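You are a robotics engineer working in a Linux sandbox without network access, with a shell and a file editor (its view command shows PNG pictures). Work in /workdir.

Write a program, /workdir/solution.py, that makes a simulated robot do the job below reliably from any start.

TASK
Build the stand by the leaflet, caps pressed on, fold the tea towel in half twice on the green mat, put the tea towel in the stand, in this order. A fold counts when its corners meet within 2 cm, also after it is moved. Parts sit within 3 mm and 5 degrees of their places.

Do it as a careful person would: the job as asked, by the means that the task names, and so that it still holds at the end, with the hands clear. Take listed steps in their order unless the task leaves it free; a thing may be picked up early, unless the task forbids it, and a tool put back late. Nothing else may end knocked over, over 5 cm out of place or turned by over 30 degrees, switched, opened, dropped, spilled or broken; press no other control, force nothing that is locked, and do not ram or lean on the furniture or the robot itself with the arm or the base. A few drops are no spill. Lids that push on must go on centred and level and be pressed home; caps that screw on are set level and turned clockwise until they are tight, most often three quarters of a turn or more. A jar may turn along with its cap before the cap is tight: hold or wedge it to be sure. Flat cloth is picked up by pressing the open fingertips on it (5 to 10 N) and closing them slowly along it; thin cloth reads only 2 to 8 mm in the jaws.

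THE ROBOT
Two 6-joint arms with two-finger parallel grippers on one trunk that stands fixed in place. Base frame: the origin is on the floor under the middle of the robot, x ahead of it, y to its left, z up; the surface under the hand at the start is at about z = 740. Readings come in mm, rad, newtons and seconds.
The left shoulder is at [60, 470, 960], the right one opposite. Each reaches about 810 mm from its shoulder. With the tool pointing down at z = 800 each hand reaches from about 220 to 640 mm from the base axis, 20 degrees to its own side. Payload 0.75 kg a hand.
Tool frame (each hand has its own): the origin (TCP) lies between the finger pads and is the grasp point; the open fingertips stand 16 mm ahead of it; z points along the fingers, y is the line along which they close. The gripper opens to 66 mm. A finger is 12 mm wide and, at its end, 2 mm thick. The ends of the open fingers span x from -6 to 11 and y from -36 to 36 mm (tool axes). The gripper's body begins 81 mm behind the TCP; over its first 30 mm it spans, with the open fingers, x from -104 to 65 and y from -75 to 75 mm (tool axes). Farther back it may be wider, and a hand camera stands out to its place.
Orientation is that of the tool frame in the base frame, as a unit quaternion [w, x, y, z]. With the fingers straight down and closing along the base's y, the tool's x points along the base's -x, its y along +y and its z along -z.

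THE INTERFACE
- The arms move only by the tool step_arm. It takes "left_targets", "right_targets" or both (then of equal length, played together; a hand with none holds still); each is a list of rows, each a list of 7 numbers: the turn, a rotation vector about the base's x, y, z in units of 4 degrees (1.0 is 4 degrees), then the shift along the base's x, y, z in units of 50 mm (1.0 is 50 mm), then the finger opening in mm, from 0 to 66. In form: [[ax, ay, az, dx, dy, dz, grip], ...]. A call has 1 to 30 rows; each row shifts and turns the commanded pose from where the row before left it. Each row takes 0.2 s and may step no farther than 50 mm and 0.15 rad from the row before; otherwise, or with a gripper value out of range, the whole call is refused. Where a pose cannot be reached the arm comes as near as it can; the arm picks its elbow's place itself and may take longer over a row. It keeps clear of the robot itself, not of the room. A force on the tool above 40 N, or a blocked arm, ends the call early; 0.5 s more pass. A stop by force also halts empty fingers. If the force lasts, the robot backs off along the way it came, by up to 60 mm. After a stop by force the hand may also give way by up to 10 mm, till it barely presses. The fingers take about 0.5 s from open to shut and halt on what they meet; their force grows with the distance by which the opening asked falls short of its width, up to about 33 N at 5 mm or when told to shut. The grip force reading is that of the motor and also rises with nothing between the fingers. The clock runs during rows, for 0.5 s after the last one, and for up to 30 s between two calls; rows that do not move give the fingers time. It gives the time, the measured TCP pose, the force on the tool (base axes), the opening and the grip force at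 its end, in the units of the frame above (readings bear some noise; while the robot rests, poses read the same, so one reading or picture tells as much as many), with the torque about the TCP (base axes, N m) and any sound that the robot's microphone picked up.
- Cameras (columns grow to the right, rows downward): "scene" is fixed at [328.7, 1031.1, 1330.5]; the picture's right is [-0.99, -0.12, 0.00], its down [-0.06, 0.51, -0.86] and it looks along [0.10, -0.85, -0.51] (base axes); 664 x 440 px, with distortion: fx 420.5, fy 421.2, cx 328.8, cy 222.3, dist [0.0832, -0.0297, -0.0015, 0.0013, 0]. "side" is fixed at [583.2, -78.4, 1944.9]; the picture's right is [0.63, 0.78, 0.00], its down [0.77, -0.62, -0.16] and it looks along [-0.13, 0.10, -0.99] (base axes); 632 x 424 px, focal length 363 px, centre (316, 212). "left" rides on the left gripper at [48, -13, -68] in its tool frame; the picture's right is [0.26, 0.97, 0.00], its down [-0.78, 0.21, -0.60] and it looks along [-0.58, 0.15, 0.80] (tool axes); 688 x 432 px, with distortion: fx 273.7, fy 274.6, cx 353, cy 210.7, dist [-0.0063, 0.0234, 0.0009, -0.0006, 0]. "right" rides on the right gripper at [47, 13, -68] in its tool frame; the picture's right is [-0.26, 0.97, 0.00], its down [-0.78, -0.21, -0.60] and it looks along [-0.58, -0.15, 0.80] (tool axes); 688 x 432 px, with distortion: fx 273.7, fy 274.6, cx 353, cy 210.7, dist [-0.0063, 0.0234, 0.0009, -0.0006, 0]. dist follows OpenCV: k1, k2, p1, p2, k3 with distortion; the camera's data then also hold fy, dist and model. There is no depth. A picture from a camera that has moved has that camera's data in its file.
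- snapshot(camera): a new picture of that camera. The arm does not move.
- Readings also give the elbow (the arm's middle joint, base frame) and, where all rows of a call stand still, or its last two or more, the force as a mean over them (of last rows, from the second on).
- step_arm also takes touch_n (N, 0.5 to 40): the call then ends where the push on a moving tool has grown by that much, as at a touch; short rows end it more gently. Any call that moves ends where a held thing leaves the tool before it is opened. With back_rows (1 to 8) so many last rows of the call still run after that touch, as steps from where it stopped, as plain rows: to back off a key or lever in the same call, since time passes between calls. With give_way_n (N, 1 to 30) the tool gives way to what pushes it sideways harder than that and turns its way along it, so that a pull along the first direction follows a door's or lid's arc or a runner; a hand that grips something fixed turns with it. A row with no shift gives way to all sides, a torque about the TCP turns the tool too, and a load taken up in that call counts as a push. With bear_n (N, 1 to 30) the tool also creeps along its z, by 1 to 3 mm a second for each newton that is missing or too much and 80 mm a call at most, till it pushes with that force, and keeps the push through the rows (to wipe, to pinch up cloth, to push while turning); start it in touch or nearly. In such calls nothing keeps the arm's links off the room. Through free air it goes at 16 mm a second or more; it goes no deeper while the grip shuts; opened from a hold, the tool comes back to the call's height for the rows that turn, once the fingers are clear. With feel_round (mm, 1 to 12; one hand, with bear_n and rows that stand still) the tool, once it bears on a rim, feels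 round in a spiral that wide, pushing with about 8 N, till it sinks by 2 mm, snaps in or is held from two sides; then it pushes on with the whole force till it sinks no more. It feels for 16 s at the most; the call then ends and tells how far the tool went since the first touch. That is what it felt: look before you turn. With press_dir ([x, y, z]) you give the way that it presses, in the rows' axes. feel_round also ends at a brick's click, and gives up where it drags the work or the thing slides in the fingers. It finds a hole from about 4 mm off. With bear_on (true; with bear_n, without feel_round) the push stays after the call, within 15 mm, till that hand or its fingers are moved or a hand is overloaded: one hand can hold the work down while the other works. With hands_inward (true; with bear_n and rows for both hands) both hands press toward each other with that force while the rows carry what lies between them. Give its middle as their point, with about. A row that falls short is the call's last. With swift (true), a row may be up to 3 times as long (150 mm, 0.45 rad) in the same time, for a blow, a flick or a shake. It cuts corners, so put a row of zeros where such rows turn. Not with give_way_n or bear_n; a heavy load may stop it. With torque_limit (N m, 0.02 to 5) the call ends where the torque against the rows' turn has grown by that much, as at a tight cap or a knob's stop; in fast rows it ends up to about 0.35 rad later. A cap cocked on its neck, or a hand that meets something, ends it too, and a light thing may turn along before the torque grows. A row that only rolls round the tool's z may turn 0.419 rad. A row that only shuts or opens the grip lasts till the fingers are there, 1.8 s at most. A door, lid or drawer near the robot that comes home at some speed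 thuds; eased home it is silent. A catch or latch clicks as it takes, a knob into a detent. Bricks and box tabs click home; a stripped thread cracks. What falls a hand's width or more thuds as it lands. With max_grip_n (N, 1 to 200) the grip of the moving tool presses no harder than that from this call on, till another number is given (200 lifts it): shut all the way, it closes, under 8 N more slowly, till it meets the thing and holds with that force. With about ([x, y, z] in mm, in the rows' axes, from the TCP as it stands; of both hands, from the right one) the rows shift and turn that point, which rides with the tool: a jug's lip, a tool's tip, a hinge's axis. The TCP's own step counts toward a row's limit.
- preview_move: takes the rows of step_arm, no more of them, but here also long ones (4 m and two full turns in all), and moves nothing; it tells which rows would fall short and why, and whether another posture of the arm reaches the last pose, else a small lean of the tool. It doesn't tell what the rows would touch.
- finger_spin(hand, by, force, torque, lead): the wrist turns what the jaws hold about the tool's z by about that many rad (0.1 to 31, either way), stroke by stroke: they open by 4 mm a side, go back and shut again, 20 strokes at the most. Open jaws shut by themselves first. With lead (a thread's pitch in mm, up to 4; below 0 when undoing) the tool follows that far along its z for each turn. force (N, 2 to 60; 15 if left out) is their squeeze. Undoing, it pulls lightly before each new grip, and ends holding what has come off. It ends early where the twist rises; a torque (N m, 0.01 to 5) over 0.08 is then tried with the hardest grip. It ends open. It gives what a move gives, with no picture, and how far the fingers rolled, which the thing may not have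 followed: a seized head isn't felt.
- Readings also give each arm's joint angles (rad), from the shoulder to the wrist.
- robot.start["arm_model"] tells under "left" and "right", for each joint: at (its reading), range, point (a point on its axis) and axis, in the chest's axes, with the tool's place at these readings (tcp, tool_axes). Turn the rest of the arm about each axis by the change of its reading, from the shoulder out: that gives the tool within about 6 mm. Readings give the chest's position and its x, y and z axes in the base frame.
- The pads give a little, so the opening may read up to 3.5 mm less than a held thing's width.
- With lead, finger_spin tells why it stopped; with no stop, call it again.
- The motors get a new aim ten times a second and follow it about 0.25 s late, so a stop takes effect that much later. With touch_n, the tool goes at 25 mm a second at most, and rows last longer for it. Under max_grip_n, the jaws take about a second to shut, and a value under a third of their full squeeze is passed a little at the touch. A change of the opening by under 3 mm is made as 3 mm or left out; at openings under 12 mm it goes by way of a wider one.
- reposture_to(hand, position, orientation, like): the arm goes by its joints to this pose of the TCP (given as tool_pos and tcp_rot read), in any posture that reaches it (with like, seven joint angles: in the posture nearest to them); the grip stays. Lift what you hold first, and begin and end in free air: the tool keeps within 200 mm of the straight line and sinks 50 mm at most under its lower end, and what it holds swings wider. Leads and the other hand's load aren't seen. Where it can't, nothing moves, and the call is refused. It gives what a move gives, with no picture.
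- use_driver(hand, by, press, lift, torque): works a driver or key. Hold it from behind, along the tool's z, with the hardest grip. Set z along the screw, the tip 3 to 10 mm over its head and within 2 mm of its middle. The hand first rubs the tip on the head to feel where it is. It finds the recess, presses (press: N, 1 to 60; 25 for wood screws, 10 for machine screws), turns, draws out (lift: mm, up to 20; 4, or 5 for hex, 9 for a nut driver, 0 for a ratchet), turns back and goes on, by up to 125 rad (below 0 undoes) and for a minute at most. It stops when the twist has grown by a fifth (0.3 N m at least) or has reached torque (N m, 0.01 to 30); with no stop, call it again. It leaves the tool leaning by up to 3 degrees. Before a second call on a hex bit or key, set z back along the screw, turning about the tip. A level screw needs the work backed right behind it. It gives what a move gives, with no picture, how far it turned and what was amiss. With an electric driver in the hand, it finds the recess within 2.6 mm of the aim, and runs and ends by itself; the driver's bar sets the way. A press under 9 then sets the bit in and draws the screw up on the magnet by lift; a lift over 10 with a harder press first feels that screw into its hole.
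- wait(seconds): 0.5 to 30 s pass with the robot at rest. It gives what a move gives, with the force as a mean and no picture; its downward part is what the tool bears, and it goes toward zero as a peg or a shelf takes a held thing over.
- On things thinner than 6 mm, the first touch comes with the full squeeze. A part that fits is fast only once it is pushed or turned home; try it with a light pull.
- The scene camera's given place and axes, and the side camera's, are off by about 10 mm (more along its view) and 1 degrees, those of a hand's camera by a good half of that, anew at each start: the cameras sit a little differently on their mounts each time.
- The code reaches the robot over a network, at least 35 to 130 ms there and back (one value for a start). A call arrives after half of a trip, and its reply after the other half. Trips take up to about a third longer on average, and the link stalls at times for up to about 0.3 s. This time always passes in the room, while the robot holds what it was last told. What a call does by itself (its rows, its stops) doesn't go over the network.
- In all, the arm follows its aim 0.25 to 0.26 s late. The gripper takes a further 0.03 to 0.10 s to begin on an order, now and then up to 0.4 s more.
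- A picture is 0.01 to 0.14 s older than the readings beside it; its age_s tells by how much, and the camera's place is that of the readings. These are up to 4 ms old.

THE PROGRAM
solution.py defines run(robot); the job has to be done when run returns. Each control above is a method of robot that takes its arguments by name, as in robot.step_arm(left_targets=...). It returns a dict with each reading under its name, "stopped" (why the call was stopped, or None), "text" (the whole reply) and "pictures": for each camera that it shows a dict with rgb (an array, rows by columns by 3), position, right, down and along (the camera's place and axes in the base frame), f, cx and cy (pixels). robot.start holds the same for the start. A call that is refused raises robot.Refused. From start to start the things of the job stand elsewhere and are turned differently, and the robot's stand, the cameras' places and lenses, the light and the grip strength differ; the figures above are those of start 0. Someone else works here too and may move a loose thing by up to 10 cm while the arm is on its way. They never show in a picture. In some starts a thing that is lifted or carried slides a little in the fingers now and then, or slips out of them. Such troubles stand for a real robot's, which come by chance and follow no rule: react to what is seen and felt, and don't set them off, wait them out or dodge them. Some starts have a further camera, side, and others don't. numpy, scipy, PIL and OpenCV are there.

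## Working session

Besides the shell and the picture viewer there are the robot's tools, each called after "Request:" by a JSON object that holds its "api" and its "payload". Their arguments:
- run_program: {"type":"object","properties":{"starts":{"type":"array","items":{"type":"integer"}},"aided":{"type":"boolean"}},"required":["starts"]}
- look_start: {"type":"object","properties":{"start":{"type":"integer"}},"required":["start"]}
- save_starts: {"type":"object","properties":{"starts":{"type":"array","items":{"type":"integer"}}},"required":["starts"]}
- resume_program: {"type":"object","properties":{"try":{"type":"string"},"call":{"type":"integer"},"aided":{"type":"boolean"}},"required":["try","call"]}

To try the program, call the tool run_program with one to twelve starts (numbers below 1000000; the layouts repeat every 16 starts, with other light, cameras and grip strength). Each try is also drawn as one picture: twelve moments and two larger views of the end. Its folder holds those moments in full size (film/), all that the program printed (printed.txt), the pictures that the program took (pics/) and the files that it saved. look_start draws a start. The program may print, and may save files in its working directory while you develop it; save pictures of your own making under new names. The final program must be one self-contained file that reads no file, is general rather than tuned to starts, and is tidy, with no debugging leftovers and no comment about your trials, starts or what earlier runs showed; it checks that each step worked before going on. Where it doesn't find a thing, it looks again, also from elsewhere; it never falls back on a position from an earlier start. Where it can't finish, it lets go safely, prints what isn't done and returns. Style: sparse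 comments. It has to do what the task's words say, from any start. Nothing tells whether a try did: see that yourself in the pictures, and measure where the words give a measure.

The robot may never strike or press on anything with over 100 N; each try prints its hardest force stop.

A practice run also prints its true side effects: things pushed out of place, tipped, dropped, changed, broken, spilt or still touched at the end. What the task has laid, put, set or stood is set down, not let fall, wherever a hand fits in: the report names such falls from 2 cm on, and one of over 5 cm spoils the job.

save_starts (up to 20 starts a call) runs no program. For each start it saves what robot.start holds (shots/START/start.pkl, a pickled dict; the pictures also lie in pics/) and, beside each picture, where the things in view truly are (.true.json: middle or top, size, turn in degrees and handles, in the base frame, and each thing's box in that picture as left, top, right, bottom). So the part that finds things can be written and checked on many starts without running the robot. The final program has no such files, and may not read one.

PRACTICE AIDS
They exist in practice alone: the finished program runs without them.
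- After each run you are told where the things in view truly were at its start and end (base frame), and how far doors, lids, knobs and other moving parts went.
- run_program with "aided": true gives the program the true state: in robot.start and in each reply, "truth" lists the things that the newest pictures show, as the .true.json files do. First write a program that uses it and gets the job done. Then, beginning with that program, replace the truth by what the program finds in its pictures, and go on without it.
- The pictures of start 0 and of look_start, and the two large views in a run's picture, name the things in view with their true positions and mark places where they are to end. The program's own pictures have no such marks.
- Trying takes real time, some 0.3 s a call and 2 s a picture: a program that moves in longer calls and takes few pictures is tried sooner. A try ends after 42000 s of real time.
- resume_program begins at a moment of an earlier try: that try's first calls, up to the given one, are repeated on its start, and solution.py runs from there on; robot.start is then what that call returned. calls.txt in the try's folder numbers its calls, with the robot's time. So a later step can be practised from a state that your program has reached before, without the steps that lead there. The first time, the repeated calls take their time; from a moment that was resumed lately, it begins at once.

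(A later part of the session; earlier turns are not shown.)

```bash
cd /workdir && cat dev/e58.py dev/ed.py dev/t90.py dev/lg.sh; grep -n -E "TROUBLE|CHECKPOINT|STOP|SOUND" runs/133_start181/log.txt | head -12;  grep -n -E "TROUBLE|CHECKPOINT|STOP|SOUND" runs/133_start183/log.txt | head -14; cat dev/lib.py | head -70
```

```text
import glob as _g
def last_state(run, tag):
    for l in open(f'/workdir/runs/{run:03d}_start{start_number()}/log.txt'):
        if l.startswith('CHECKPOINT ' + tag): return int(l.split(' t ')[0].split()[-1])
def run(robot):
    try:
        job = restored(Job, robot, 122, last_state(122, 'part 9'))
        for arm in job.arms: job.aim_at(arm, arm.aim)
        self, arm, seat = job, job.right, CAP_SEATS[0]
        held = self.take_upright_cap(arm, self.measure_cap(arm, self.pass_cap()))
        for off in ([0,0],[2,0],[0,2],[-2,0],[0,-2],[2.5,2.5],[-2.5,-2.5]):
            aim = shifted(self.over_dowel(seat, held), [*off, 0])
            self.move(arm, raised(aim, 22))
            bias = self.home_in(arm, raised(aim, 4), within=0.5)
            self.sink(arm, [raised(arm.goal, -4)], bias, 1.0)
            say('TRIAL', off, (arm.pose - aim)[:3, 3], arm.force)
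            t = self.clock
            reply = self.note(robot.step_arm(right_targets=[[0] * 7] * 3, bear_n=8, feel_round=5, press_dir=[0, 0, -1]))
            say('FELT', self.clock - t, (arm.pose - aim)[:3, 3], arm.force, arm.opening, reply['stopped'], [l for l in reply['text'].split('\n') if not l.startswith(('left', 'right', 'chest', 'clock'))])
            self.shoot(arm, 'felt')
            say('TRUE', [(t['name'][:5], t.get('centre'), t.get('yaw')) for t in self.truth if t['name'] in ('stand', 'dowel cap') and t.get('centre')])
            self.note(robot.step_arm(right_targets=[[0, 0, 0, 0, 0, 0.06, 0]] * 14))
            self.resync(arm, raised(aim, 35))
    except Exception:
        say(traceback.format_exc())
def sub(fn, *pairs):
    s=open(fn).read()
    for a,b in pairs:
        assert s.count(a)==1, (fn, a, s.count(a))
        s=s.replace(a,b)
    open(fn,'w').write(s)
def between(fn, a, b, new):
    s=open(fn).read(); i=s.index(a); j=len(s) if b is None else s.index(b,i+1)
    open(fn,'w').write(s[:i]+new+s[j:])
from lib import *
sol.say=lambda *a: print(*[np.round(x,2) if not isinstance(x,str) else x for x in a])
for r,n,b,g in (('135_start200',507,TIPPED[0],(700,410,53)),('135_start201',634,TIPPED[1],(695,330,108))):
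    for s in [s for s in shots(r,'bar') if s.n>n][:2]:
        G=frame([*g[:2],745],rz(rad(g[2]))); print(apply(inverse(G),s.camera[:3,3]),end=' '); find_tipped(s,b,G)
#!/bin/bash
pat=$1; shift
for r in "$@"; do for d in /workdir/runs/${r}*; do echo "== $(basename $d)"; grep -E "$pat|Error|Trouble|STOP" $d/log.txt | cut -c1-200; done; done
22:CHECKPOINT calibrating the hands 40 t 65.8
47:CHECKPOINT clearing the base 89 t 140.7
65:CHECKPOINT making room 130 t 208.8
75:TROUBLE 150 the left hand missed a long slat | add pass_slat take
118:CHECKPOINT part 1 of the stand 227 t 372.1
146:CHECKPOINT part 2 of the stand 272 t 457.0
173:CHECKPOINT part 3 of the stand 316 t 538.3
196:CHECKPOINT part 4 of the stand 355 t 611.8
229:CHECKPOINT part 5 of the stand 407 t 702.1
236:TROUBLE 418 no long slat was found | add pass_slat
252:TROUBLE 450 no long slat was found | add pass_slat
268:TROUBLE 483 no long slat was found | add pass_slat
22:CHECKPOINT calibrating the hands 40 t 68.8
47:CHECKPOINT clearing the base 92 t 158.8
65:CHECKPOINT making room 133 t 229.2
119:   SOUND 232 heard: thud
120:   STOP stopped in row 8 (right hand): the held thing left the tool; the commanded pose is now the measured one []
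121:TROUBLE 233 a move was stopped: stopped in row 8 (right hand): the held thing left the tool; the commanded pose is now the measured one | add mount travel move move_together
214:CHECKPOINT part 1 of the stand 391 t 690.3
220:TROUBLE 403 the left hand missed a long slat | add pass_slat take
264:CHECKPOINT part 2 of the stand 482 t 856.3
294:CHECKPOINT part 3 of the stand 529 t 942.6
322:CHECKPOINT part 4 of the stand 574 t 1025.0
355:CHECKPOINT part 5 of the stand 625 t 1117.2
360:TROUBLE 630 a long slat is not where it was | add pass_slat measure
380:TROUBLE 668 a long slat is not where it was | add pass_slat measure
import sys,glob,types,pickle,numpy as np,cv2
sol=types.ModuleType('sol'); sys.modules['sol']=sol
exec(compile(''.join(open(f).read() for f in sorted(glob.glob('/workdir/src/*.py'))),'/workdir/dev/_all.py','exec'),sol.__dict__)
open('/workdir/dev/_all.py','w').write(''.join(open(f).read() for f in sorted(glob.glob('/workdir/src/*.py'))))
from sol import *
np.set_printoptions(precision=2,suppress=True,linewidth=200)
def start(s): return pickle.load(open(f'/workdir/shots/{s%16}/start.pkl','rb'))
def rundir(r): return glob.glob(f'/workdir/runs/{r}')[0] if '/' not in r else r
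def records(r,kind=None):
    out=[]
    with open(rundir(r)+'/log.pkl','rb') as f:
        while True:
            try: e=pickle.load(f)
            except Exception: break
            if kind is None or e[0]==kind:
                un=lambda x: x if x.ndim==3 else cv2.imdecode(x,1)[...,::-1].copy()
                if e[0]=='shot': e[4]['rgb']=un(e[4]['rgb'])
                if e[0]=='peek': e=e[:3]+(un(e[3]),)
                out.append(e)
    return out
_S0=None
_T={}
def tints(r):
    if r not in _T:
        S=shots(r,'cal',False); _T[r]={}
        for h in ('left','right'):
            Q=[s for s in S if s.arm.name==h]
            if Q:
                for s in Q: s.arm=Q[0].arm
                balance(Q[0].arm,Q,np.array([430,0,741.])); _T[r][h]=Q[0].arm.tint
    return _T[r]
PAL=np.array([[0,0,0],[70,70,70],[255,0,0],[0,200,220],[0,130,0],[220,160,60],[255,255,255]],np.uint8)
def shots(r,tag=None,tint=True):
    global _S0
    _S0=_S0 or start(0); out=[]
    E=records(r,'shot'); last={e[3]:e[5] for e in E}
    for _,n,t,h,pic,err,mount,op,truth in E:
        if not err.any(): err=last[h]
        if tag is not None and not t.startswith(tag): continue
        a=Arm(h,_S0); a.errors=err; a.mount=mount; a.opening=op
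        a.tint=[e for e in E if e[3]==h][-1][4]['tint'] if 'tint' in pic else tints(r).get(h,a.tint) if tint else a.tint
        s=Shot(pic,a); s.tag=t; s.n=n; s.truth=truth; out.append(s)
    return out
def grid(ims,fn='/workdir/view/a.png',cols=2,scale=1,labels=None):
    ims=[np.ascontiguousarray(i if i.ndim==3 else np.dstack([i]*3)) for i in ims]
    if scale!=1: ims=[cv2.resize(i,None,fx=scale,fy=scale,interpolation=cv2.INTER_AREA if scale<1 else cv2.INTER_CUBIC) for i in ims]
    H=max(i.shape[0] for i in ims);W=max(i.shape[1] for i in ims)
    out=np.zeros((H*((len(ims)+cols-1)//cols),W*min(cols,len(ims)),3),np.uint8)
    for k,i in enumerate(ims):
        y,x=k//cols*H,k%cols*W; out[y:y+i.shape[0],x:x+i.shape[1]]=i
        if labels: cv2.putText(out,str(labels[k]),(x+3,y+14),0,0.5,(255,255,0),1)
    cv2.imwrite(fn,out[:,:,::-1])
def dots(im,uv,c=(0,255,0),r=1):
    for u in np.reshape(uv,(-1,2)):
        if np.abs(u).max()<3000: cv2.circle(im,(int(round(u[0]*16)),int(round(u[1]*16))),int(r*16),c,-1,cv2.LINE_AA,4)
def truth_things(s):
    import json
    seen={}
    for f in glob.glob(f'/workdir/shots/{s%16}/pics/*.true.json'):
        for t in json.load(open(f))['things']: seen[(t['name'],tuple(t.get('centre',t.get('top'))))]=t
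    return list(seen.values())
def overlay(s,things):
    im=s.rgb.copy()
    for t in things:
        if 'centre' not in t or 'yaw' not in t: continue
        T=frame(t['centre'],rz(rad(t['yaw'])))
        if 'slat' in t['name'] and 'board' not in t['name']:
            L=t['size'][0]/2; dots(im,s.project(apply(T,[[a*L,b*9,5.5] for a in(-1,1) for b in (-1,1)]+[[L-10,0,5.5],[10-L,0,5.5]])),(255,0,255))
        if t['name']=='stand':
            dots(im,s.project(apply(T,[[a*113,b*143,-27.5] for a in(-1,1) for b in (-1,1)]+[[a*100,b*130,z] for a in(-1,1) for b in (-1,1) for z in (-27.5,39.5)])),(0,0,255))
```

```bash
cd /workdir && cat > /tmp/p1.py <<'EOF'
exec(open('dev/ed.py').read())
sub('src/e_find.py',
("""TIPPED = [Bar('tipped ' + bar.name, bar.colour, bar.length, flat=bar) for bar in (LONG, SHORT)]""",
 """TIPPED = {bar: Bar('tipped ' + bar.name, bar.colour, bar.length, tipped=True) for bar in (LONG, SHORT)}"""),
("""    def __init__(self, name, colour, length, sign=(), flat=None):
        self.name, self.colour, self.length, self.flat = name, colour, length, flat or self
        width, self.height = (SLAT_HEIGHT, SLAT_WIDTH) if flat else (SLAT_WIDTH, SLAT_HEIGHT)""",
 """    def __init__(self, name, colour, length, sign=(), tipped=False):
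        self.name, self.colour, self.length, self.tipped = name, colour, length, tipped
        width, self.height = (SLAT_HEIGHT, SLAT_WIDTH) if tipped else (SLAT_WIDTH, SLAT_HEIGHT)"""),
("rings=[] if flat else", "rings=[] if tipped else"),
("""    pose, support = fit(bar.shape, pose, [shot], np.array([1, 1.5, 1.5, 0.1, 0.5, 0.5]))
    say('   tipped', pose[:3, 3], np.array(depths), float(support))  #dev
    return pose, (0.6 + 0.3 * support) * (min(depths) > 0.2 and support > 0.35 and pose[2, 3] > TABLE - 6)
""", """    say('   tipped', pose[:3, 3], np.array(depths))  #dev
    return pose, 3 * min(depths) * (-8 < pose[2, 3] - TABLE < 50)
"""))
sub('src/g_build.py',
("""        say('SLATS', *['%s(%d,%d,%d)%.2f' % (bar.name[0], *pose[:3, 3], merit) for bar, pose, merit in self.slats], np.array(self.caps).ravel())  #dev
""", """        say('SLATS', *['%s(%d,%d,%d)%.2f' % (bar.name[0], *pose[:3, 3], merit) for bar, pose, merit in self.slats], np.array(self.caps).ravel())  #dev
        return shots

    def tipped_slat(self, bar, shots):
        \"\"\"The pose of a slat of that kind that lies on its edge, if too few lie flat and there is one.\"\"\"
        flat = [slat for slat in self.slats if slat[2] > 0.75]
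        if sum(part[0] is bar for part in flat + self.built) < 4:
            guesses = distinct(flat + [guess for shot in shots for guess in tipped_guesses(shot, TIPPED[bar])])
            for guess in [pose for kind, pose, _ in guesses if kind.tipped][:5]:
                arm = self.nearer_arm(guess[:3, 3])
                try:
                    return self.measure(arm, TIPPED[bar], guess)
                except Trouble:
                    self.rest(arm)
        return None
"""),
("""            for distance, tilt in ((190, 9), (250, 20)):
""", """            for distance, tilt in ((230, 35), (260, 20)) if bar.tipped else ((190, 9), (250, 20)):
"""),
("""                    found = [find_board(shots[-1], guess)]
""", """                    found = [find_board(shots[-1], guess)]
                elif bar.tipped:
                    found = [find_tipped(shots[-1], bar, guess)]
"""),
("""        tips = apply(pose, [0, 0, SIGN_TOP - 22 if bar is BOARD else 3.5])""", """        tips = apply(pose, [0, 0, bar.grip_height])"""),
("""        width = self.grasp(arm, grip, 22 if bar is BOARD else 32)""", """        width = self.grasp(arm, grip, bar.grip_width + 15)"""),
("""        if abs(width - (7 if bar is BOARD else 17)) > 2.5:""", """        if abs(width - bar.grip_width) > 2.5:"""),
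("""    def lay_on_swap(self, arm, held):
        pose = frame(self.swap, rz(np.sign(held[0, 0]) * arm.side * np.pi / 2))
        clear_of_leaflet = shifted(arm.goal, [min(self.mat[0, 3] + 20 - arm.goal[0, 3], 0), 0, CARRY[arm.name] + held[2, 3] - arm.goal[2, 3]])
        self.put(arm, held, pose, CARRY[arm.name], *[clear_of_leaflet] * (arm is self.left))
        return pose
""", """    def lay_on_swap(self, arm, bar, held):
        \"\"\"A tipped slat is set down leaning so far that it settles on its face.\"\"\"
        pose = frame(self.swap, rz(np.sign(held[0, 0]) * arm.side * np.pi / 2))
        place = frame(self.swap + [-8, 0, 4], ry(rad(46)) @ pose[:3, :3]) if bar.tipped else pose
        clear_of_leaflet = shifted(arm.goal, [min(self.mat[0, 3] + 20 - arm.goal[0, 3], 0), 0, CARRY[arm.name] + held[2, 3] - arm.goal[2, 3]])
        self.put(arm, held, place, CARRY[arm.name], *[clear_of_leaflet] * (arm is self.left))
        return pose
"""),
("guess = self.lay_on_swap(self.right, held)", "guess = self.lay_on_swap(self.right, bar, held)"),
("by - 20 * ahead - SLAT_HEIGHT * UP", "by - 24 * ahead - SLAT_HEIGHT * UP"),
)
between('src/g_build.py', "    def pass_slat(self, bar):", "    def take_to_mount(", '''    def pass_slat(self, bar):
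        """Lays a slat of that kind where the right hand takes it: a tipped or stray one first, else the nearest."""
        if not any(slat[0] is bar for slat in self.slats):
            shots = self.survey_parts()
            pose = self.tipped_slat(bar, shots) if self.troubled else None
            if pose is not None:
                return self.hand_over(TIPPED[bar], pose)
        ranks = {k: (merit < 0.75, pose[1, 3] > 130, norm(pose[:2, 3] - self.left.shoulder[:2]))
                 for k, (kind, pose, merit) in enumerate(self.slats) if kind is bar}
        if not ranks:
            raise Trouble(f'no {bar.name} was found')
        pose = self.slats.pop(min(ranks, key=ranks.get))[1]
        if norm(pose[:2, 3] - self.swap[:2]) < 30:
            return pose
        arm = self.nearer_arm(pose[:3, 3])
        pose = self.measure(arm, bar, pose)
        for _ in range(3):
            if side_lean(arm, pose) < rad(17):
                break
            pose = self.measure(arm, bar, self.bring_near(arm, bar, pose))
        return self.hand_over(bar, pose)

    def hand_over(self, bar, pose):
        arm = self.nearer_arm(pose[:3, 3])
        pose = self.lay_on_swap(arm, bar, self.take(arm, bar, pose))
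        self.rest(arm)
        return pose

''')
EOF
python3 /tmp/p1.py; cd dev; cat > t91.py <<'EOF'
from lib import *
S=start(0)
for name in ('left','right'):
    arm=Arm(name,S)
    for sw in ((270,-10),(300,-20),(330,10)):
      for ang in (46,-46):
        sw3=np.array([*sw,740.])
        tool=tool_pose(sw3+[0,0,26.5], handy(arm,sw3,np.pi/2))
        tool=frame(sw3,ry(rad(ang)))@shifted(tool,-sw3)
        print(name,sw,ang,arm.margin(tool).round(2),arm.ik(tool))
EOF
python3 t91.py
```

```text
left (270, -10) 46 -0.31 [-0.91  1.48  0.2  -0.66  1.95  0.56]
left (270, -10) -46 0.3 [-1.47  0.87  1.47  1.01  1.   -0.57]
left (300, -20) 46 -0.3 [-0.88  1.47  0.2  -0.65  1.97  0.59]
left (300, -20) -46 0.26 [-1.41  0.91  1.4   1.01  0.99 -0.5 ]
left (330, 10) 46 -0.3 [-0.82  1.47  0.2  -0.62  2.01  0.64]
left (330, 10) -46 0.32 [-1.34  0.85  1.53  1.09  0.91 -0.55]
right (270, -10) 46 -0.13 [ 0.89  1.3   0.57  0.61  1.8  -0.7 ]
right (270, -10) -46 0.34 [ 1.47  0.83  1.58 -1.05  0.97  0.63]
right (300, -20) 46 -0.31 [ 0.84  1.48  0.2   0.63  1.99 -0.63]
right (300, -20) -46 0.36 [ 1.4   0.81  1.61 -1.09  0.92  0.62]
right (330, 10) 46 -0.3 [ 0.84  1.47  0.2   0.63  2.   -0.62]
right (330, 10) -46 0.27 [ 1.35  0.9   1.42 -1.05  0.94  0.48]
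```

```bash
cd /workdir && cat > /tmp/p1.py <<'EOF'
exec(open('dev/ed.py').read())
sub('src/g_build.py',
("""        \"\"\"A tipped slat is set down leaning so far that it settles on its face.\"\"\"
        pose = frame(self.swap, rz(np.sign(held[0, 0]) * arm.side * np.pi / 2))
        place = frame(self.swap + [-8, 0, 4], ry(rad(46)) @ pose[:3, :3]) if bar.tipped else pose
""", """        \"\"\"A tipped slat is set down where the hand has room to lean, so far that it settles on its face.\"\"\"
        pose = frame(ROOMY if bar.tipped else self.swap, rz(np.sign(held[0, 0]) * arm.side * np.pi / 2))
        place = frame(ROOMY + [12, 0, 5], ry(-rad(46)) @ pose[:3, :3]) if bar.tipped else pose
"""),
("""MIDDLE = np.array([430.0, 0.0, CLOTH])
""", """MIDDLE, ROOMY = np.array([[430.0, 0.0, CLOTH], [390.0, -30.0, CLOTH + 2]])
"""))
EOF
python3 /tmp/p1.py
cat > dev/e61.py <<'EOF'
# resume after a trouble: RESUME = {start: (run, checkpoint tag, number of steps)}
RESUME = {181: (133, 'making room', 1), 183: (133, 'making room', 1), 206: (135, None, 1), 205: (135, None, 1), 200: (135, None, 1), 201: (135, None, 1), 204: (135, None, 1), 202: (135, None, 2)}
def last_state(run, tag):
    found = [l for l in open(f'/workdir/runs/{run:03d}_start{start_number()}/log.txt') if l.startswith('CHECKPOINT ' + (tag or ''))][-1]
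    return int(found.split(' t ')[0].split()[-1]), ' '.join(found.split(' t ')[0].split()[1:-1])
def run(robot):
    try:
        number, tag, count = RESUME[start_number()]
        call, tag = last_state(number, tag)
        job = restored(Job, robot, number, call)
        job.note(robot.start); job.slats, job.caps = [], []
        for arm in job.arms:
            arm.grip = 0 if arm.opening < 25 else OPEN
            job.resync(arm, arm.pose)
        job.free_hands()
        steps = job.steps(); k = [n for n, _ in steps].index(tag) + 1
        def troubled(step):
            def go():
                job.troubled = True
                step()
            return go
        job.work([(steps[k][0], troubled(steps[k][1]))] + steps[k + 1:k + count])
    except Exception:
        say(traceback.format_exc())
EOF
python3 dev/build.py dev/devtools.py dev/e61.py; sed -n 66,80p runs/133_start181/log.txt | cut -c1-220; sed -n 145,153p runs/133_start181/calls.txt | cut -c1-120
```

```text
   shot 132 left survey t 210.6 [ 310.85  421.12 1045.11]
   shot 134 left survey t 212.6 [ 421.04  331.51 1044.88]
   shot 136 left survey t 214.7 [ 530.14  429.78 1044.8 ]
   shot 138 left survey t 216.6 [ 584.23  356.19 1040.66]
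   shot 140 left survey t 218.2 [ 637.24  402.12 1022.13]
SLATS s(497,362,746)0.95 s(540,363,746)0.94 s(583,364,745)0.91 s(715,330,738)0.87 l(326,318,748)0.76 [525.89 196.49 757.   696.79 187.14 757.  ]
   shot 142 left bar t 225.2 [345.79 318.65 879.19]
BAR long slat [327.72 318.39 747.85] 91.32 0.78 1
TAKE left long slat 9.9 [-0.82  1.43 17.15] [-0.  0.]
TROUBLE 150 the left hand missed a long slat | add pass_slat take
PEEK 151 trouble [[357,110,741],[354,-290,741],[628,-304,741],[631,92,741]] gaps [274,-18,0] [274,-14,0]
   shot 155 left survey t 243.0 [ 310.97  419.95 1045.13]
   shot 157 left survey t 245.1 [ 420.77  330.34 1045.31]
   shot 159 left survey t 247.2 [ 530.73  430.27 1043.94]
   shot 162 left survey t 249.8 [ 584.23  356.4  1038.84]
145 230.9 s step_arm
146 232.1 s step_arm
147 233.2 s step_arm
148 234.2 s step_arm
149 235.2 s step_arm
150 236.4 s step_arm
151 236.4 s snapshot
152 240.4 s step_arm
153 241.2 s step_arm
```

Request:
{"api": "resume_program", "payload": {"try": "133_start181", "call": 150, "aided": true}}

```text
start 181: the program ran to its end; ended at 504 s after 157 calls; force stops 0; side effects: none; picture: runs/136_start181/film.png
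truly, at the start (base frame, mm): stand middle [500.0, -488.0, 779.0], turned -97.0 degrees; long slat middle [338.0, 315.0, 754.0], turned -89.0 degrees; long slat middle [380.0, 316.0, 754.0], turned -89.0 degrees; long slat middle [423.0, 316.0, 754.0], turned -89.0 degrees; long slat middle [466.0, 317.0, 754.0], turned -89.0 degrees; short slat middle [508.0, 357.0, 754.0], turned -89.0 degrees; short slat middle [551.0, 358.0, 754.0], turned -89.0 degrees; short slat middle [594.0, 358.0, 754.0], turned -89.0 degrees; short slat middle [723.0, 323.0, 751.0], turned 159.0 degrees; price board middle [500.0, -488.0, 778.0], turned -97.0 degrees; dowel cap middle [534.0, 192.0, 758.0], turned -89.0 degrees; dowel cap middle [708.0, 175.0, 749.0], turned 138.0 degrees; tea towel middle [446.0, -78.0, 741.0], its own corners [[371.0, 160.0, 753.0], [257.0, -220.0, 727.0], [515.0, -311.0, 741.0], [633.0, 72.0, 741.0]], 100% lying open; green mat top [485.0, -120.0, 740.0], turned -90.0 degrees; stand top [500.0, -488.0, 752.0], turned -97.0 degrees; slat board middle [488.0, 317.0, 744.0], turned -89.0 degrees
truly, at the end (base frame, mm): stand middle [499.0, -489.0, 779.0], turned -97.0 degrees; long slat middle [337.0, 286.0, 758.0], turned -89.0 degrees; long slat middle [487.0, -588.0, 757.0], turned 173.0 degrees; long slat middle [423.0, 316.0, 754.0], turned -89.0 degrees; long slat middle [466.0, 317.0, 754.0], turned -89.0 degrees; short slat middle [508.0, 357.0, 754.0], turned -89.0 degrees; short slat middle [551.0, 358.0, 754.0], turned -89.0 degrees; short slat middle [594.0, 358.0, 754.0], turned -89.0 degrees; short slat middle [723.0, 323.0, 751.0], turned 159.0 degrees; price board middle [476.0, -678.0, 766.0], turned 173.0 degrees; dowel cap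 middle [534.0, 192.0, 758.0], turned -89.0 degrees; dowel cap middle [708.0, 175.0, 749.0], turned 138.0 degrees; tea towel middle [496.0, -100.0, 741.0], its own corners [[357.0, 110.0, 741.0], [354.0, -290.0, 741.0], [628.0, -304.0, 741.0], [631.0, 92.0, 741.0]], 100% lying open; green mat top [485.0, -120.0, 740.0], turned -90.0 degrees; stand top [499.0, -489.0, 752.0], turned -97.0 degrees; slat board middle [488.0, 317.0, 744.0], turned -89.0 degrees
```

```bash
cd /workdir; grep -v -E "settle|home|shot" runs/136_start181/log.txt | head -30 | cut -c1-260
```

```text
   STOP stopped in row 4 (left hand): the force on the tool changed by as much as was asked; the commanded pose now lies on the row's line, as far along as the tool got []
SLATS s(584,364,746)0.81 s(714,331,741)0.79 s(543,364,742)0.77 l(370,319,750)0.73 s(497,362,746)0.72 l(457,321,746)0.69 l(414,320,747)0.69 [531.67 199.97 757.   696.71 183.05 757.  ]
   tipped [305.67 303.99 775.15] [  0.01 -45.13]
BAR tipped long slat [305.67 303.99 775.15] 96.19 -135.39 1
   tipped [332.89 285.98 747.37] [0.04 0.01]
BAR tipped long slat [332.89 285.98 747.37] 91.97 0.04 1
   tipped [376.49 318.94 749.73] [  0.77 -43.79]
BAR tipped long slat [376.49 318.94 749.73] 91.29 -131.37 1
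   tipped [375.91 319.35 748.3 ] [0.77 0.55]
BAR tipped long slat [375.91 319.35 748.3 ] 91.62 1.65 1
TAKE left tipped long slat 16.7 [-1.81  2.21 25.64] [-0.  0.]
TROUBLE 185 the left hand missed a tipped long slat | go add pass_slat hand_over take
PEEK 186 trouble [[357,110,741],[354,-290,741],[628,-304,741],[631,92,741]] gaps [274,-18,0] [274,-14,0]
SLATS s(585,364,746)0.84 l(373,319,749)0.84 s(543,365,742)0.83 s(714,331,742)0.82 l(457,321,747)0.79 s(497,362,747)0.77 l(414,320,747)0.77 [531.64 199.94 757.   697.05 183.55 757.  ]
   tipped [329.21 286.79 752.58] [  0.02 -40.34]
BAR tipped long slat [329.21 286.79 752.58] 93.53 -121.01 1
   tipped [334.93 289.02 753.04] [0.04 0.01]
BAR tipped long slat [334.93 289.02 753.04] 90.13 0.03 1
   tipped [ 572.34 -317.12  676.09] [ 0.22 -0.01]
BAR tipped long slat [ 572.34 -317.12  676.09] 178.23 -0.0 1
   tipped [ 561.52 -345.7   650.52] [0.22 0.04]
BAR tipped long slat [ 561.52 -345.7   650.52] 170.21 0.0 1
   tipped [ 396.98 -473.66  679.2 ] [-0.    0.18]
BAR tipped long slat [ 396.98 -473.66  679.2 ] -94.26 -0.0 1
   tipped [ 385.99 -471.36  663.52] [0.02 0.14]
BAR tipped long slat [ 385.99 -471.36  663.52] -94.57 0.0 1
   tipped [448.65   6.99 653.98] [0.06 0.  ]
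BAR tipped long slat [448.65   6.99 653.98] 175.2 0.0 1
   tipped [473.02  43.78 693.61] [0.15 0.02]
BAR tipped long slat [473.02  43.78 693.61] 176.06 0.0 1
```

```bash
cd /workdir/dev && cat > t92.py <<'EOF'
from lib import *
S=shots(sys.argv[1],'bar'); I=[int(k) for k in sys.argv[2].split(',')]
grid([S[k].rgb for k in I],cols=2,labels=[S[k].n for k in I])
EOF
python3 t92.py 136_start181 0,1,4,5
```

```text
(no output)
```

View /workdir/view/a.png

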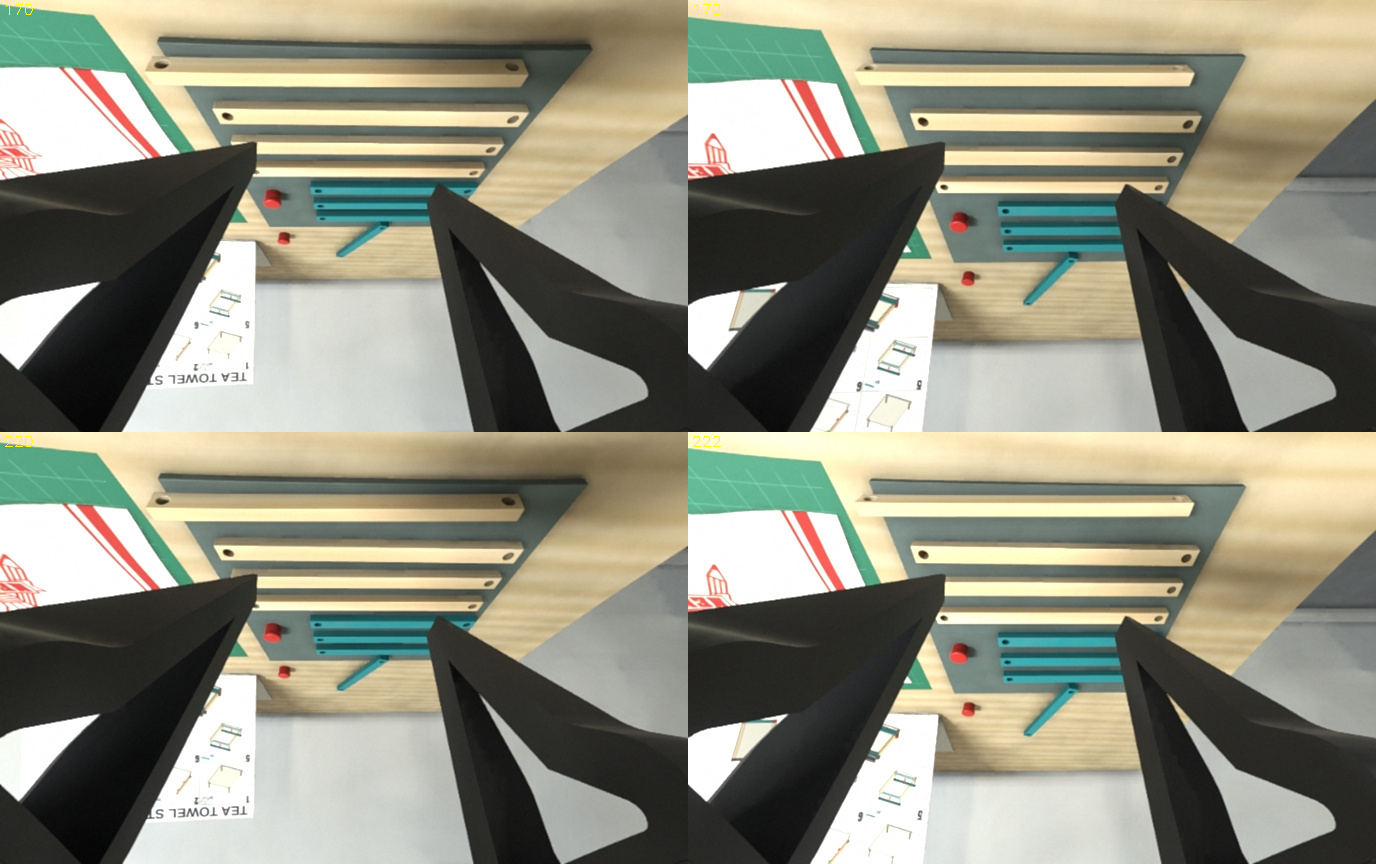

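```bash
cd /workdir/dev && cat > t93.py <<'EOF'
from lib import *
S=shots('136_start181','bar'); s=S[0]
G=frame([328,288,749],rz(rad(91))); ims=[]
x, y = np.meshgrid(np.arange(-50, 50, 0.25), np.arange(-20, 20, 0.25))
for end in (-1,1):
    spots=apply(G,np.stack([x+end*130,y,0*x+9],-1))
    ims+= [lookup(s.rgb,s.project(spots)),PAL[s.colour_at(spots)]]
grid(ims,cols=2)
EOF
python3 t93.py
```

```text
(no output)
```

View /workdir/view/a.png

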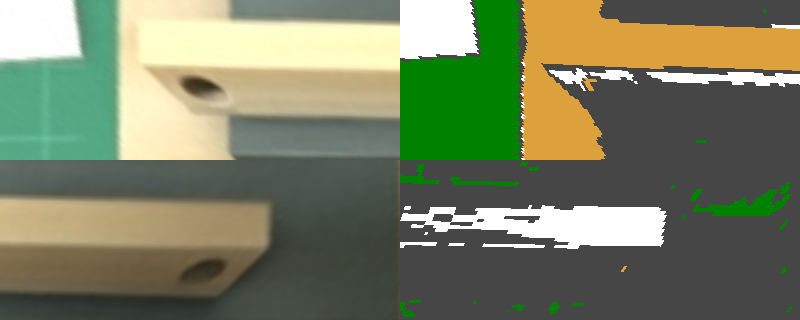

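```bash
cd /workdir/dev && cat > t94.py <<'EOF'
from lib import *
import os
for d in sorted(glob.glob('/workdir/runs/13[345]_*')):
    r=os.path.basename(d); E=records(r,'shot'); T=tints(r)
    print(r,*[(np.round([e for e in E if e[3]==h][-1][4]['tint'][[0,2]],2),np.round(T[h][[0,2]],2)) for h in ('left','right')])
EOF
python3 t94.py | sed 's/array//g; s/, dtype=float32//g; s/[()]//g'
```

```text
133_start176 [1.  , 1.03], [1.  , 1.03] [0.99, 1.02], [0.99, 1.02]
133_start177 [1.04, 0.96], [1.04, 0.96] [0.98, 0.99], [0.98, 0.99]
133_start178 [1.02, 0.99], [1.02, 0.99] [1.01, 1.02], [1.01, 1.03]
133_start179 [1.01, 1.02], [1.01, 1.02] [0.96, 1.01], [0.96, 1.01]
133_start180 [1.02, 1.05], [1.02, 1.05] [0.99, 1.07], [0.99, 1.07]
133_start181 [0.82, 0.96], [0.82, 0.96] [0.99, 1.01], [0.99, 1.02]
133_start182 [1.04, 0.91], [1.04, 0.91] [1.02, 0.94], [1.02, 0.94]
133_start183 [0.99, 1.01], [0.99, 1.01] [0.98, 1.02], [0.98, 1.02]
133_start184 [0.99, 1.05], [0.99, 1.05] [1.07, 1.  ], [1.06, 1.  ]
133_start185 [1.01, 0.99], [1.01, 0.99] [0.98, 1.  ], [0.98, 1.  ]
133_start190 [0.94, 1.04], [0.94, 1.04] [0.99, 1.09], [0.99, 1.09]
133_start191 [0.98, 1.05], [0.98, 1.05] [0.97, 1.09], [0.97, 1.09]
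134_start192 [0.96, 1.04], [0.96, 1.05] [0.97, 1.06], [0.96, 1.06]
134_start193 [1.01, 0.98], [1.01, 0.98] [0.95, 1.03], [0.95, 1.03]
134_start194 [1.03, 1.  ], [1.03, 1.  ] [0.99, 1.05], [0.99, 1.05]
134_start196 [1.  , 1.02], [1.01, 1.02] [0.99, 1.03], [0.99, 1.03]
135_start195 [1.04, 1.  ], [1.04, 1.  ] [0.99, 1.01], [0.98, 1.01]
135_start197 [1.01, 1.02], [1.01, 1.02] [0.97, 1.05], [0.97, 1.05]
135_start198 [1.  , 1.01], [1.  , 1.01] [1., 1.], [1., 1.]
135_start199 [1.01, 0.98], [1.01, 0.98] [1.02, 1.01], [1.02, 1.01]
135_start200 [0.98, 1.05], [0.97, 1.05] [0.95, 1.08], [0.95, 1.08]
135_start201 [1.01, 0.98], [1.01, 0.98] [1.06, 0.98], [1.05, 0.97]
135_start202 [0.94, 1.05], [0.94, 1.05] [0.93, 1.08], [0.93, 1.08]
135_start204 [0.97, 1.  ], [0.97, 1.  ] [1.04, 0.97], [1.04, 0.97]
135_start205 [0.98, 1.02], [0.98, 1.02] [0.97, 1.01], [0.97, 1.01]
135_start206 [0.96, 1.05], [0.96, 1.05] [1.02, 0.98], [1.02, 0.98]
135_start207 [1.05, 0.99], [1.05, 0.99] [1.02, 1.  ], [1.02, 1.  ]
135_start210 [0.99, 1.01], [0.99, 1.01] [1.  , 1.04], [1.  , 1.05]
```

```bash
cd /workdir && cat > /tmp/p1.py <<'EOF'
exec(open('dev/ed.py').read())
between('src/c_shot.py', "def balance(arm", "def calibrate(", '''def balance(arm, shots, centre):
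    """Takes the towel's plain cream as the measure of the camera's colour cast."""
    chart, spots = Chart(centre[:2] - 100, centre[:2] + 100, 2.0), []
    for shot in shots:
        plain = (cv2.morphologyEx(shot.smooth[..., 1], cv2.MORPH_GRADIENT, np.ones((5, 5))) < 20) & (shot.arm is arm)
        spots += list(lookup(shot.smooth * (shot.clear * plain)[..., None], chart.pixels(shot, CLOTH), cv2.INTER_NEAREST))
    spots = np.concatenate(spots)
    spots = spots[(spots[:, 1] > 100) & (spots.max(1) < 245) & (np.abs(spots[:, 0] - 1.05 * spots[:, 1]) < 0.17 * spots[:, 1])]
    if len(spots) > 500:
        arm.tint = np.clip(CREAM / np.median(spots / spots[:, 1:2], axis=0), 0.9, 1.1).astype(np.float32)


''')
EOF
python3 /tmp/p1.py; cd dev;  python3 t94.py | sed 's/array//g; s/, dtype=float32//g; s/[()]//g' | head -16
```

```text
133_start176 [1.  , 1.03], [1.  , 1.03] [0.99, 1.02], [0.99, 1.02]
133_start177 [1.04, 0.96], [1.04, 0.96] [0.98, 0.99], [0.98, 0.99]
133_start178 [1.02, 0.99], [1.03, 0.99] [1.01, 1.02], [1.01, 1.03]
133_start179 [1.01, 1.02], [1.01, 1.02] [0.96, 1.01], [0.96, 1.01]
133_start180 [1.02, 1.05], [1.02, 1.05] [0.99, 1.07], [0.99, 1.07]
133_start181 [0.82, 0.96], [1.03, 0.98] [0.99, 1.01], [1.  , 1.02]
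133_start182 [1.04, 0.91], [1.05, 0.91] [1.02, 0.94], [1.03, 0.94]
133_start183 [0.99, 1.01], [0.99, 1.01] [0.98, 1.02], [0.98, 1.02]
133_start184 [0.99, 1.05], [0.99, 1.05] [1.07, 1.  ], [1.07, 1.  ]
133_start185 [1.01, 0.99], [1.01, 0.99] [0.98, 1.  ], [0.98, 1.  ]
133_start190 [0.94, 1.04], [0.96, 1.04] [0.99, 1.09], [1.  , 1.09]
133_start191 [0.98, 1.05], [0.98, 1.05] [0.97, 1.09], [0.97, 1.09]
134_start192 [0.96, 1.04], [0.96, 1.05] [0.97, 1.06], [0.97, 1.06]
134_start193 [1.01, 0.98], [1.02, 0.98] [0.95, 1.03], [0.96, 1.03]
134_start194 [1.03, 1.  ], [1.03, 1.  ] [0.99, 1.05], [0.99, 1.05]
134_start196 [1.  , 1.02], [1.01, 1.02] [0.99, 1.03], [0.99, 1.03]
```

```bash
cd /workdir && cat > /tmp/p1.py <<'EOF'
exec(open('dev/ed.py').read())
sub('src/e_find.py',
("""        self.grip_height, self.grip_width = (SIGN_TOP - 22, 7) if sign else (self.height - 7.5, width - 1)
""", ""),
("""-np.sign(apply(inverse(pose), eye)[1]) * SLAT_HEIGHT / 2, -bar.height / 2])""", """-4 * np.sign(apply(inverse(pose), eye)[1]), -bar.height / 2])"""))
sub('src/g_build.py',
("""        tips = apply(pose, [0, 0, bar.grip_height])""", """        tips = apply(pose, [0, 0, SIGN_TOP - 22 if bar is BOARD else 3.5])"""),
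("""bar.grip_width + 15)""", """22 if bar is BOARD else 38 if bar.tipped else 32)"""),
("""        if abs(width - bar.grip_width) > 2.5:""", """        if not (4.5 < width < 9.5 if bar is BOARD else 7.5 < width < 19.5):"""),
("""    def lay_on_swap(self, arm, bar, held):""", """    def lay_on_swap(self, arm, held):"""),
("""frame(ROOMY if bar.tipped else""", """frame(ROOMY if holds_on_edge(arm) else"""),
("""@ pose[:3, :3]) if bar.tipped else pose""", """@ pose[:3, :3]) if holds_on_edge(arm) else pose"""),
("[12, 0, 5]", "[12, 0, 7]"),
("self.lay_on_swap(self.right, bar, held)", "self.lay_on_swap(self.right, held)"),
("self.lay_on_swap(arm, bar, self.take(arm, bar, pose))", "self.lay_on_swap(arm, self.take(arm, bar, pose))"),
("""class Builder(Hands):""", """def holds_on_edge(arm):
    return arm.opening < (SLAT_HEIGHT + SLAT_WIDTH) / 2 - 1


class Builder(Hands):"""),
("""        held = self.take(arm, bar, pose)
        shot = self.shoot(arm, 'ref')
""", """        held = self.take(arm, bar, pose)
        if bar is not BOARD and holds_on_edge(arm):
            return self.take_to_mount(bar, self.lay_on_swap(arm, held))
        shot = self.shoot(arm, 'ref')
"""),
("slat[2] > 0.75]", "slat[2] > 0.7]"))
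sub('dev/e61.py', ("        job.free_hands()\n", "        if start_number() == 181: job.left.tint = np.array([1.03, 1, 0.98], np.float32)\n        for arm in job.arms: job.rest(arm)\n"), ("arm.grip = 0 if arm.opening < 25 else OPEN", "arm.grip = max(arm.opening, 1)"))
EOF
python3 /tmp/p1.py; python3 dev/build.py dev/devtools.py dev/e61.py; grep -h SLATS runs/133_start183/log.txt runs/135_start20[0156]/log.txt | cut -c1-200
```

```text
SLATS l(321,308,748)0.99 l(278,308,749)0.99 l(364,308,747)0.99 l(406,309,747)0.99 s(491,349,747)0.96 s(448,349,748)0.96 s(534,349,747)0.95 s(740,321,737)0.93 [679.77 158.91 757.   503.14 176.18 757.  
SLATS l(363,307,747)0.97 l(406,308,747)0.96 l(321,307,747)0.96 s(491,349,747)0.95 s(449,349,747)0.94 s(740,321,737)0.92 s(535,349,746)0.92 l(426,-515,746)0.53 [ 504.67  180.45  757.    679.63  155.1  
SLATS s(492,349,747)0.96 l(306,306,747)0.96 s(449,349,747)0.96 l(407,308,747)0.95 s(535,349,746)0.93 s(740,321,737)0.92 l(423,-516,746)0.52 [505.28 180.24 757.   678.88 155.08 757.  ]
SLATS s(535,349,747)0.91 s(740,321,738)0.90 l(423,-516,746)0.53 [ 504.65  180.34  757.    678.96  155.47  757.    894.28 -114.08  757.  ]
SLATS s(535,349,746)0.93 s(740,321,737)0.91 l(423,-516,746)0.52 [504.72 179.93 757.   679.01 155.19 757.  ]
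SLATS s(535,349,746)0.91 s(740,320,737)0.91 l(423,-516,746)0.53 [504.91 179.91 757.   679.14 155.15 757.  ]
SLATS l(298,394,749)0.99 l(341,393,749)0.99 l(427,392,749)0.99 s(599,430,748)0.96 s(556,431,748)0.96 s(514,459,748)0.96 s(470,432,748)0.95 l(746,374,740)0.93 [495.43 265.94 757.   537.65 266.99 757.  
SLATS l(419,370,749)0.98 s(555,431,749)0.95 s(599,431,748)0.93 l(745,374,741)0.92 [537.69 271.77 757.   495.18 266.04 757.  ]
SLATS s(555,431,749)0.95 s(598,430,749)0.90 l(705,400,739)0.68 [538.14 271.9  757.   494.97 266.23 757.  ]
SLATS s(599,431,748)0.95 s(555,431,749)0.94 l(706,402,739)0.67 [538.11 271.6  757.   494.96 266.09 757.  ]
SLATS s(599,430,749)0.96 s(555,431,749)0.95 l(707,402,739)0.67 [537.4  271.24 757.   495.04 265.96 757.  ]
SLATS l(336,391,750)0.99 l(379,388,749)0.99 l(464,383,750)0.99 l(422,386,749)0.99 s(595,415,750)0.96 s(509,420,750)0.95 s(751,356,742)0.93 s(638,413,750)0.93 [548.22 349.84 757.   640.88 232.92 757.  
SLATS [548.27 349.83 757.   640.71 232.56 757.  ]
SLATS s(699,337,742)0.47 [548.02 349.83 757.   641.69 232.1  757.  ]
SLATS [548.37 349.8  757.   640.9  232.74 757.  ]
SLATS l(283,478,748)0.99 l(369,474,747)0.99 l(326,476,748)0.99 l(412,472,747)0.99 s(584,505,748)0.97 s(541,507,747)0.97 s(499,508,747)0.96 s(747,441,740)0.95 [573.02 327.88 757.   457.16 326.09 757.  
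SLATS s(748,441,739)0.95 [573.18 327.88 757.   456.78 326.08 757.  ]
SLATS s(277,5,740)0.98 s(300,8,740)0.95 [572.92 327.67 757.   457.56 325.81 757.  ]
SLATS s(288,2,740)0.96 s(309,11,740)0.85 [572.75 327.96 757.   457.05 326.35 757.  ]
SLATS l(305,406,747)0.99 l(348,407,747)0.99 l(433,408,747)0.99 l(391,353,747)0.98 s(476,448,747)0.97 s(561,449,747)0.96 s(518,449,746)0.96 s(600,495,746)0.95 [580.36 304.04 757.   501.23 302.14 757.  
SLATS l(433,408,747)0.98 s(561,449,747)0.95 s(599,495,746)0.94 [579.98 304.62 757.   500.33 300.66 757.  ]
SLATS l(359,435,746)0.99 s(561,449,747)0.95 s(600,495,747)0.92 [580.08 304.37 757.   499.95 300.94 757.  ]
SLATS s(600,495,746)0.95 s(561,449,746)0.94 [580.12 304.03 757.   500.61 300.81 757.  ]
SLATS s(561,450,746)0.94 s(599,495,746)0.93 [580.38 303.96 757.   501.21 302.24 757.  ]
SLATS s(561,449,747)0.95 s(599,495,747)0.92 [579.29 304.19 757.   500.31 300.59 757.  ]
SLATS s(561,450,746)0.95 s(599,495,747)0.92 [579.82 304.67 757.   500.44 301.04 757.  ]
```

Request:
{"api": "resume_program", "payload": {"try": "133_start181", "call": 150, "aided": true}}

```text
start 181: the program ran to its end; ended at 439 s after 110 calls; force stops 0; side effects: none; picture: runs/137_start181/film.png
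truly, at the start (base frame, mm): stand middle [500.0, -488.0, 779.0], turned -97.0 degrees; long slat middle [338.0, 315.0, 754.0], turned -89.0 degrees; long slat middle [380.0, 316.0, 754.0], turned -89.0 degrees; long slat middle [423.0, 316.0, 754.0], turned -89.0 degrees; long slat middle [466.0, 317.0, 754.0], turned -89.0 degrees; short slat middle [508.0, 357.0, 754.0], turned -89.0 degrees; short slat middle [551.0, 358.0, 754.0], turned -89.0 degrees; short slat middle [594.0, 358.0, 754.0], turned -89.0 degrees; short slat middle [723.0, 323.0, 751.0], turned 159.0 degrees; price board middle [500.0, -488.0, 778.0], turned -97.0 degrees; dowel cap middle [534.0, 192.0, 758.0], turned -89.0 degrees; dowel cap middle [708.0, 175.0, 749.0], turned 138.0 degrees; tea towel middle [446.0, -78.0, 741.0], its own corners [[371.0, 160.0, 753.0], [257.0, -220.0, 727.0], [515.0, -311.0, 741.0], [633.0, 72.0, 741.0]], 100% lying open; green mat top [485.0, -120.0, 740.0], turned -90.0 degrees; stand top [500.0, -488.0, 752.0], turned -97.0 degrees; slat board middle [488.0, 317.0, 744.0], turned -89.0 degrees
truly, at the end (base frame, mm): stand middle [500.0, -489.0, 779.0], turned -97.0 degrees; long slat middle [487.0, -588.0, 757.0], turned 173.0 degrees; long slat middle [380.0, 316.0, 754.0], turned -89.0 degrees; long slat middle [423.0, 316.0, 754.0], turned -89.0 degrees; long slat middle [466.0, 317.0, 754.0], turned -89.0 degrees; short slat middle [508.0, 357.0, 754.0], turned -89.0 degrees; short slat middle [551.0, 358.0, 754.0], turned -89.0 degrees; short slat middle [594.0, 358.0, 754.0], turned -89.0 degrees; short slat middle [723.0, 323.0, 751.0], turned 159.0 degrees; price board middle [476.0, -678.0, 766.0], turned 173.0 degrees; dowel cap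 middle [534.0, 192.0, 758.0], turned -89.0 degrees; dowel cap middle [708.0, 175.0, 749.0], turned 138.0 degrees; tea towel middle [496.0, -100.0, 741.0], its own corners [[357.0, 111.0, 741.0], [354.0, -290.0, 741.0], [628.0, -304.0, 741.0], [631.0, 92.0, 741.0]], 100% lying open; green mat top [485.0, -120.0, 740.0], turned -90.0 degrees; stand top [500.0, -489.0, 752.0], turned -97.0 degrees; slat board middle [488.0, 317.0, 744.0], turned -89.0 degrees
```

```bash
cd /workdir; grep -v -E "settle|home|shot" runs/137_start181/log.txt | head -30 | cut -c1-220
```

```text
SLATS s(585,364,745)0.85 s(714,331,741)0.85 s(543,365,742)0.81 l(457,321,746)0.77 l(414,320,746)0.73 s(497,362,746)0.73 l(370,319,749)0.72 [531.17 199.57 757.   696.84 183.31 757.  ]
   tipped [327.09 288.69 750.37] [0.55 0.35]
BAR tipped long slat [327.09 288.69 750.37] 92.22 1.06 1
TAKE left tipped long slat 10.1 [-1.43  1.14 19.02] [-0.  0.]
BAR long slat [387.12 -26.74 740.42] 89.24 0.96 1
TAKE right long slat 16.7 [ 0.54  0.53 20.23] [-0.  0.]
HELD [ 0.54 -0.42 20.23] 0.17 [-0.01  0.  ] 0.62961084
   check 0.92970455 [ 0.71  0.71 -0.06]
      pivot 0.09 -0.03
      pivot -2.67 -2.79
PECK long slat 0 [-0.88 -0.67] -2.79 [ 0.19  0.28  0.19 -0.47] [-0.22  1.46 -0.25 -2.32] [-1.8  0.3  1.9]
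STAND [ 499.02 -483.27  753.72] -6.27 0.82046586 moved [-0.33 -0.71  0.1 ] [-0.02  0.09  0.2 ]
BAR long slat [321.9  -33.29 739.2 ] -89.92 0.99 1
TAKE right long slat 16.7 [-0.42  1.96 19.73] [-0.  0.]
HELD [-0.42 -0.52 19.68] 0.11 [-0.19  0.  ] 0.8119796
   check 0.9213947 [ 1.05  0.35 -0.07]
      pivot 0.69 -0.31
      pivot 0.47 -0.49
PECK long slat 1 [ 4.74 -6.38] -0.49 [-0.61 -0.66 -0.62 -0.22] [-1.28  0.01 -1.28  0.39] [-0.6 -0.1  0.7]
      pivot -0.66 -1.66
PECK long slat 1 [ -9.68 -16.07] -1.66 [-0.61 -0.66 -0.62 -0.22] [-1.27 -0.16 -1.28 -1.24] [-1.  -0.5  1. ]
SEAT [-0.15 -1.33] [-0.9  0.1  5.5] [-1.53  0.06 -0.74]
STAND [ 498.88 -483.8   753.96] -6.2 0.8396939 moved [-1.14 -0.9   0.3 ] [-0.07  0.06  0.08]
BUILT 1 0.35 0.8 call 241
CHECKPOINT part 1 of the stand 241 t 439.2
```

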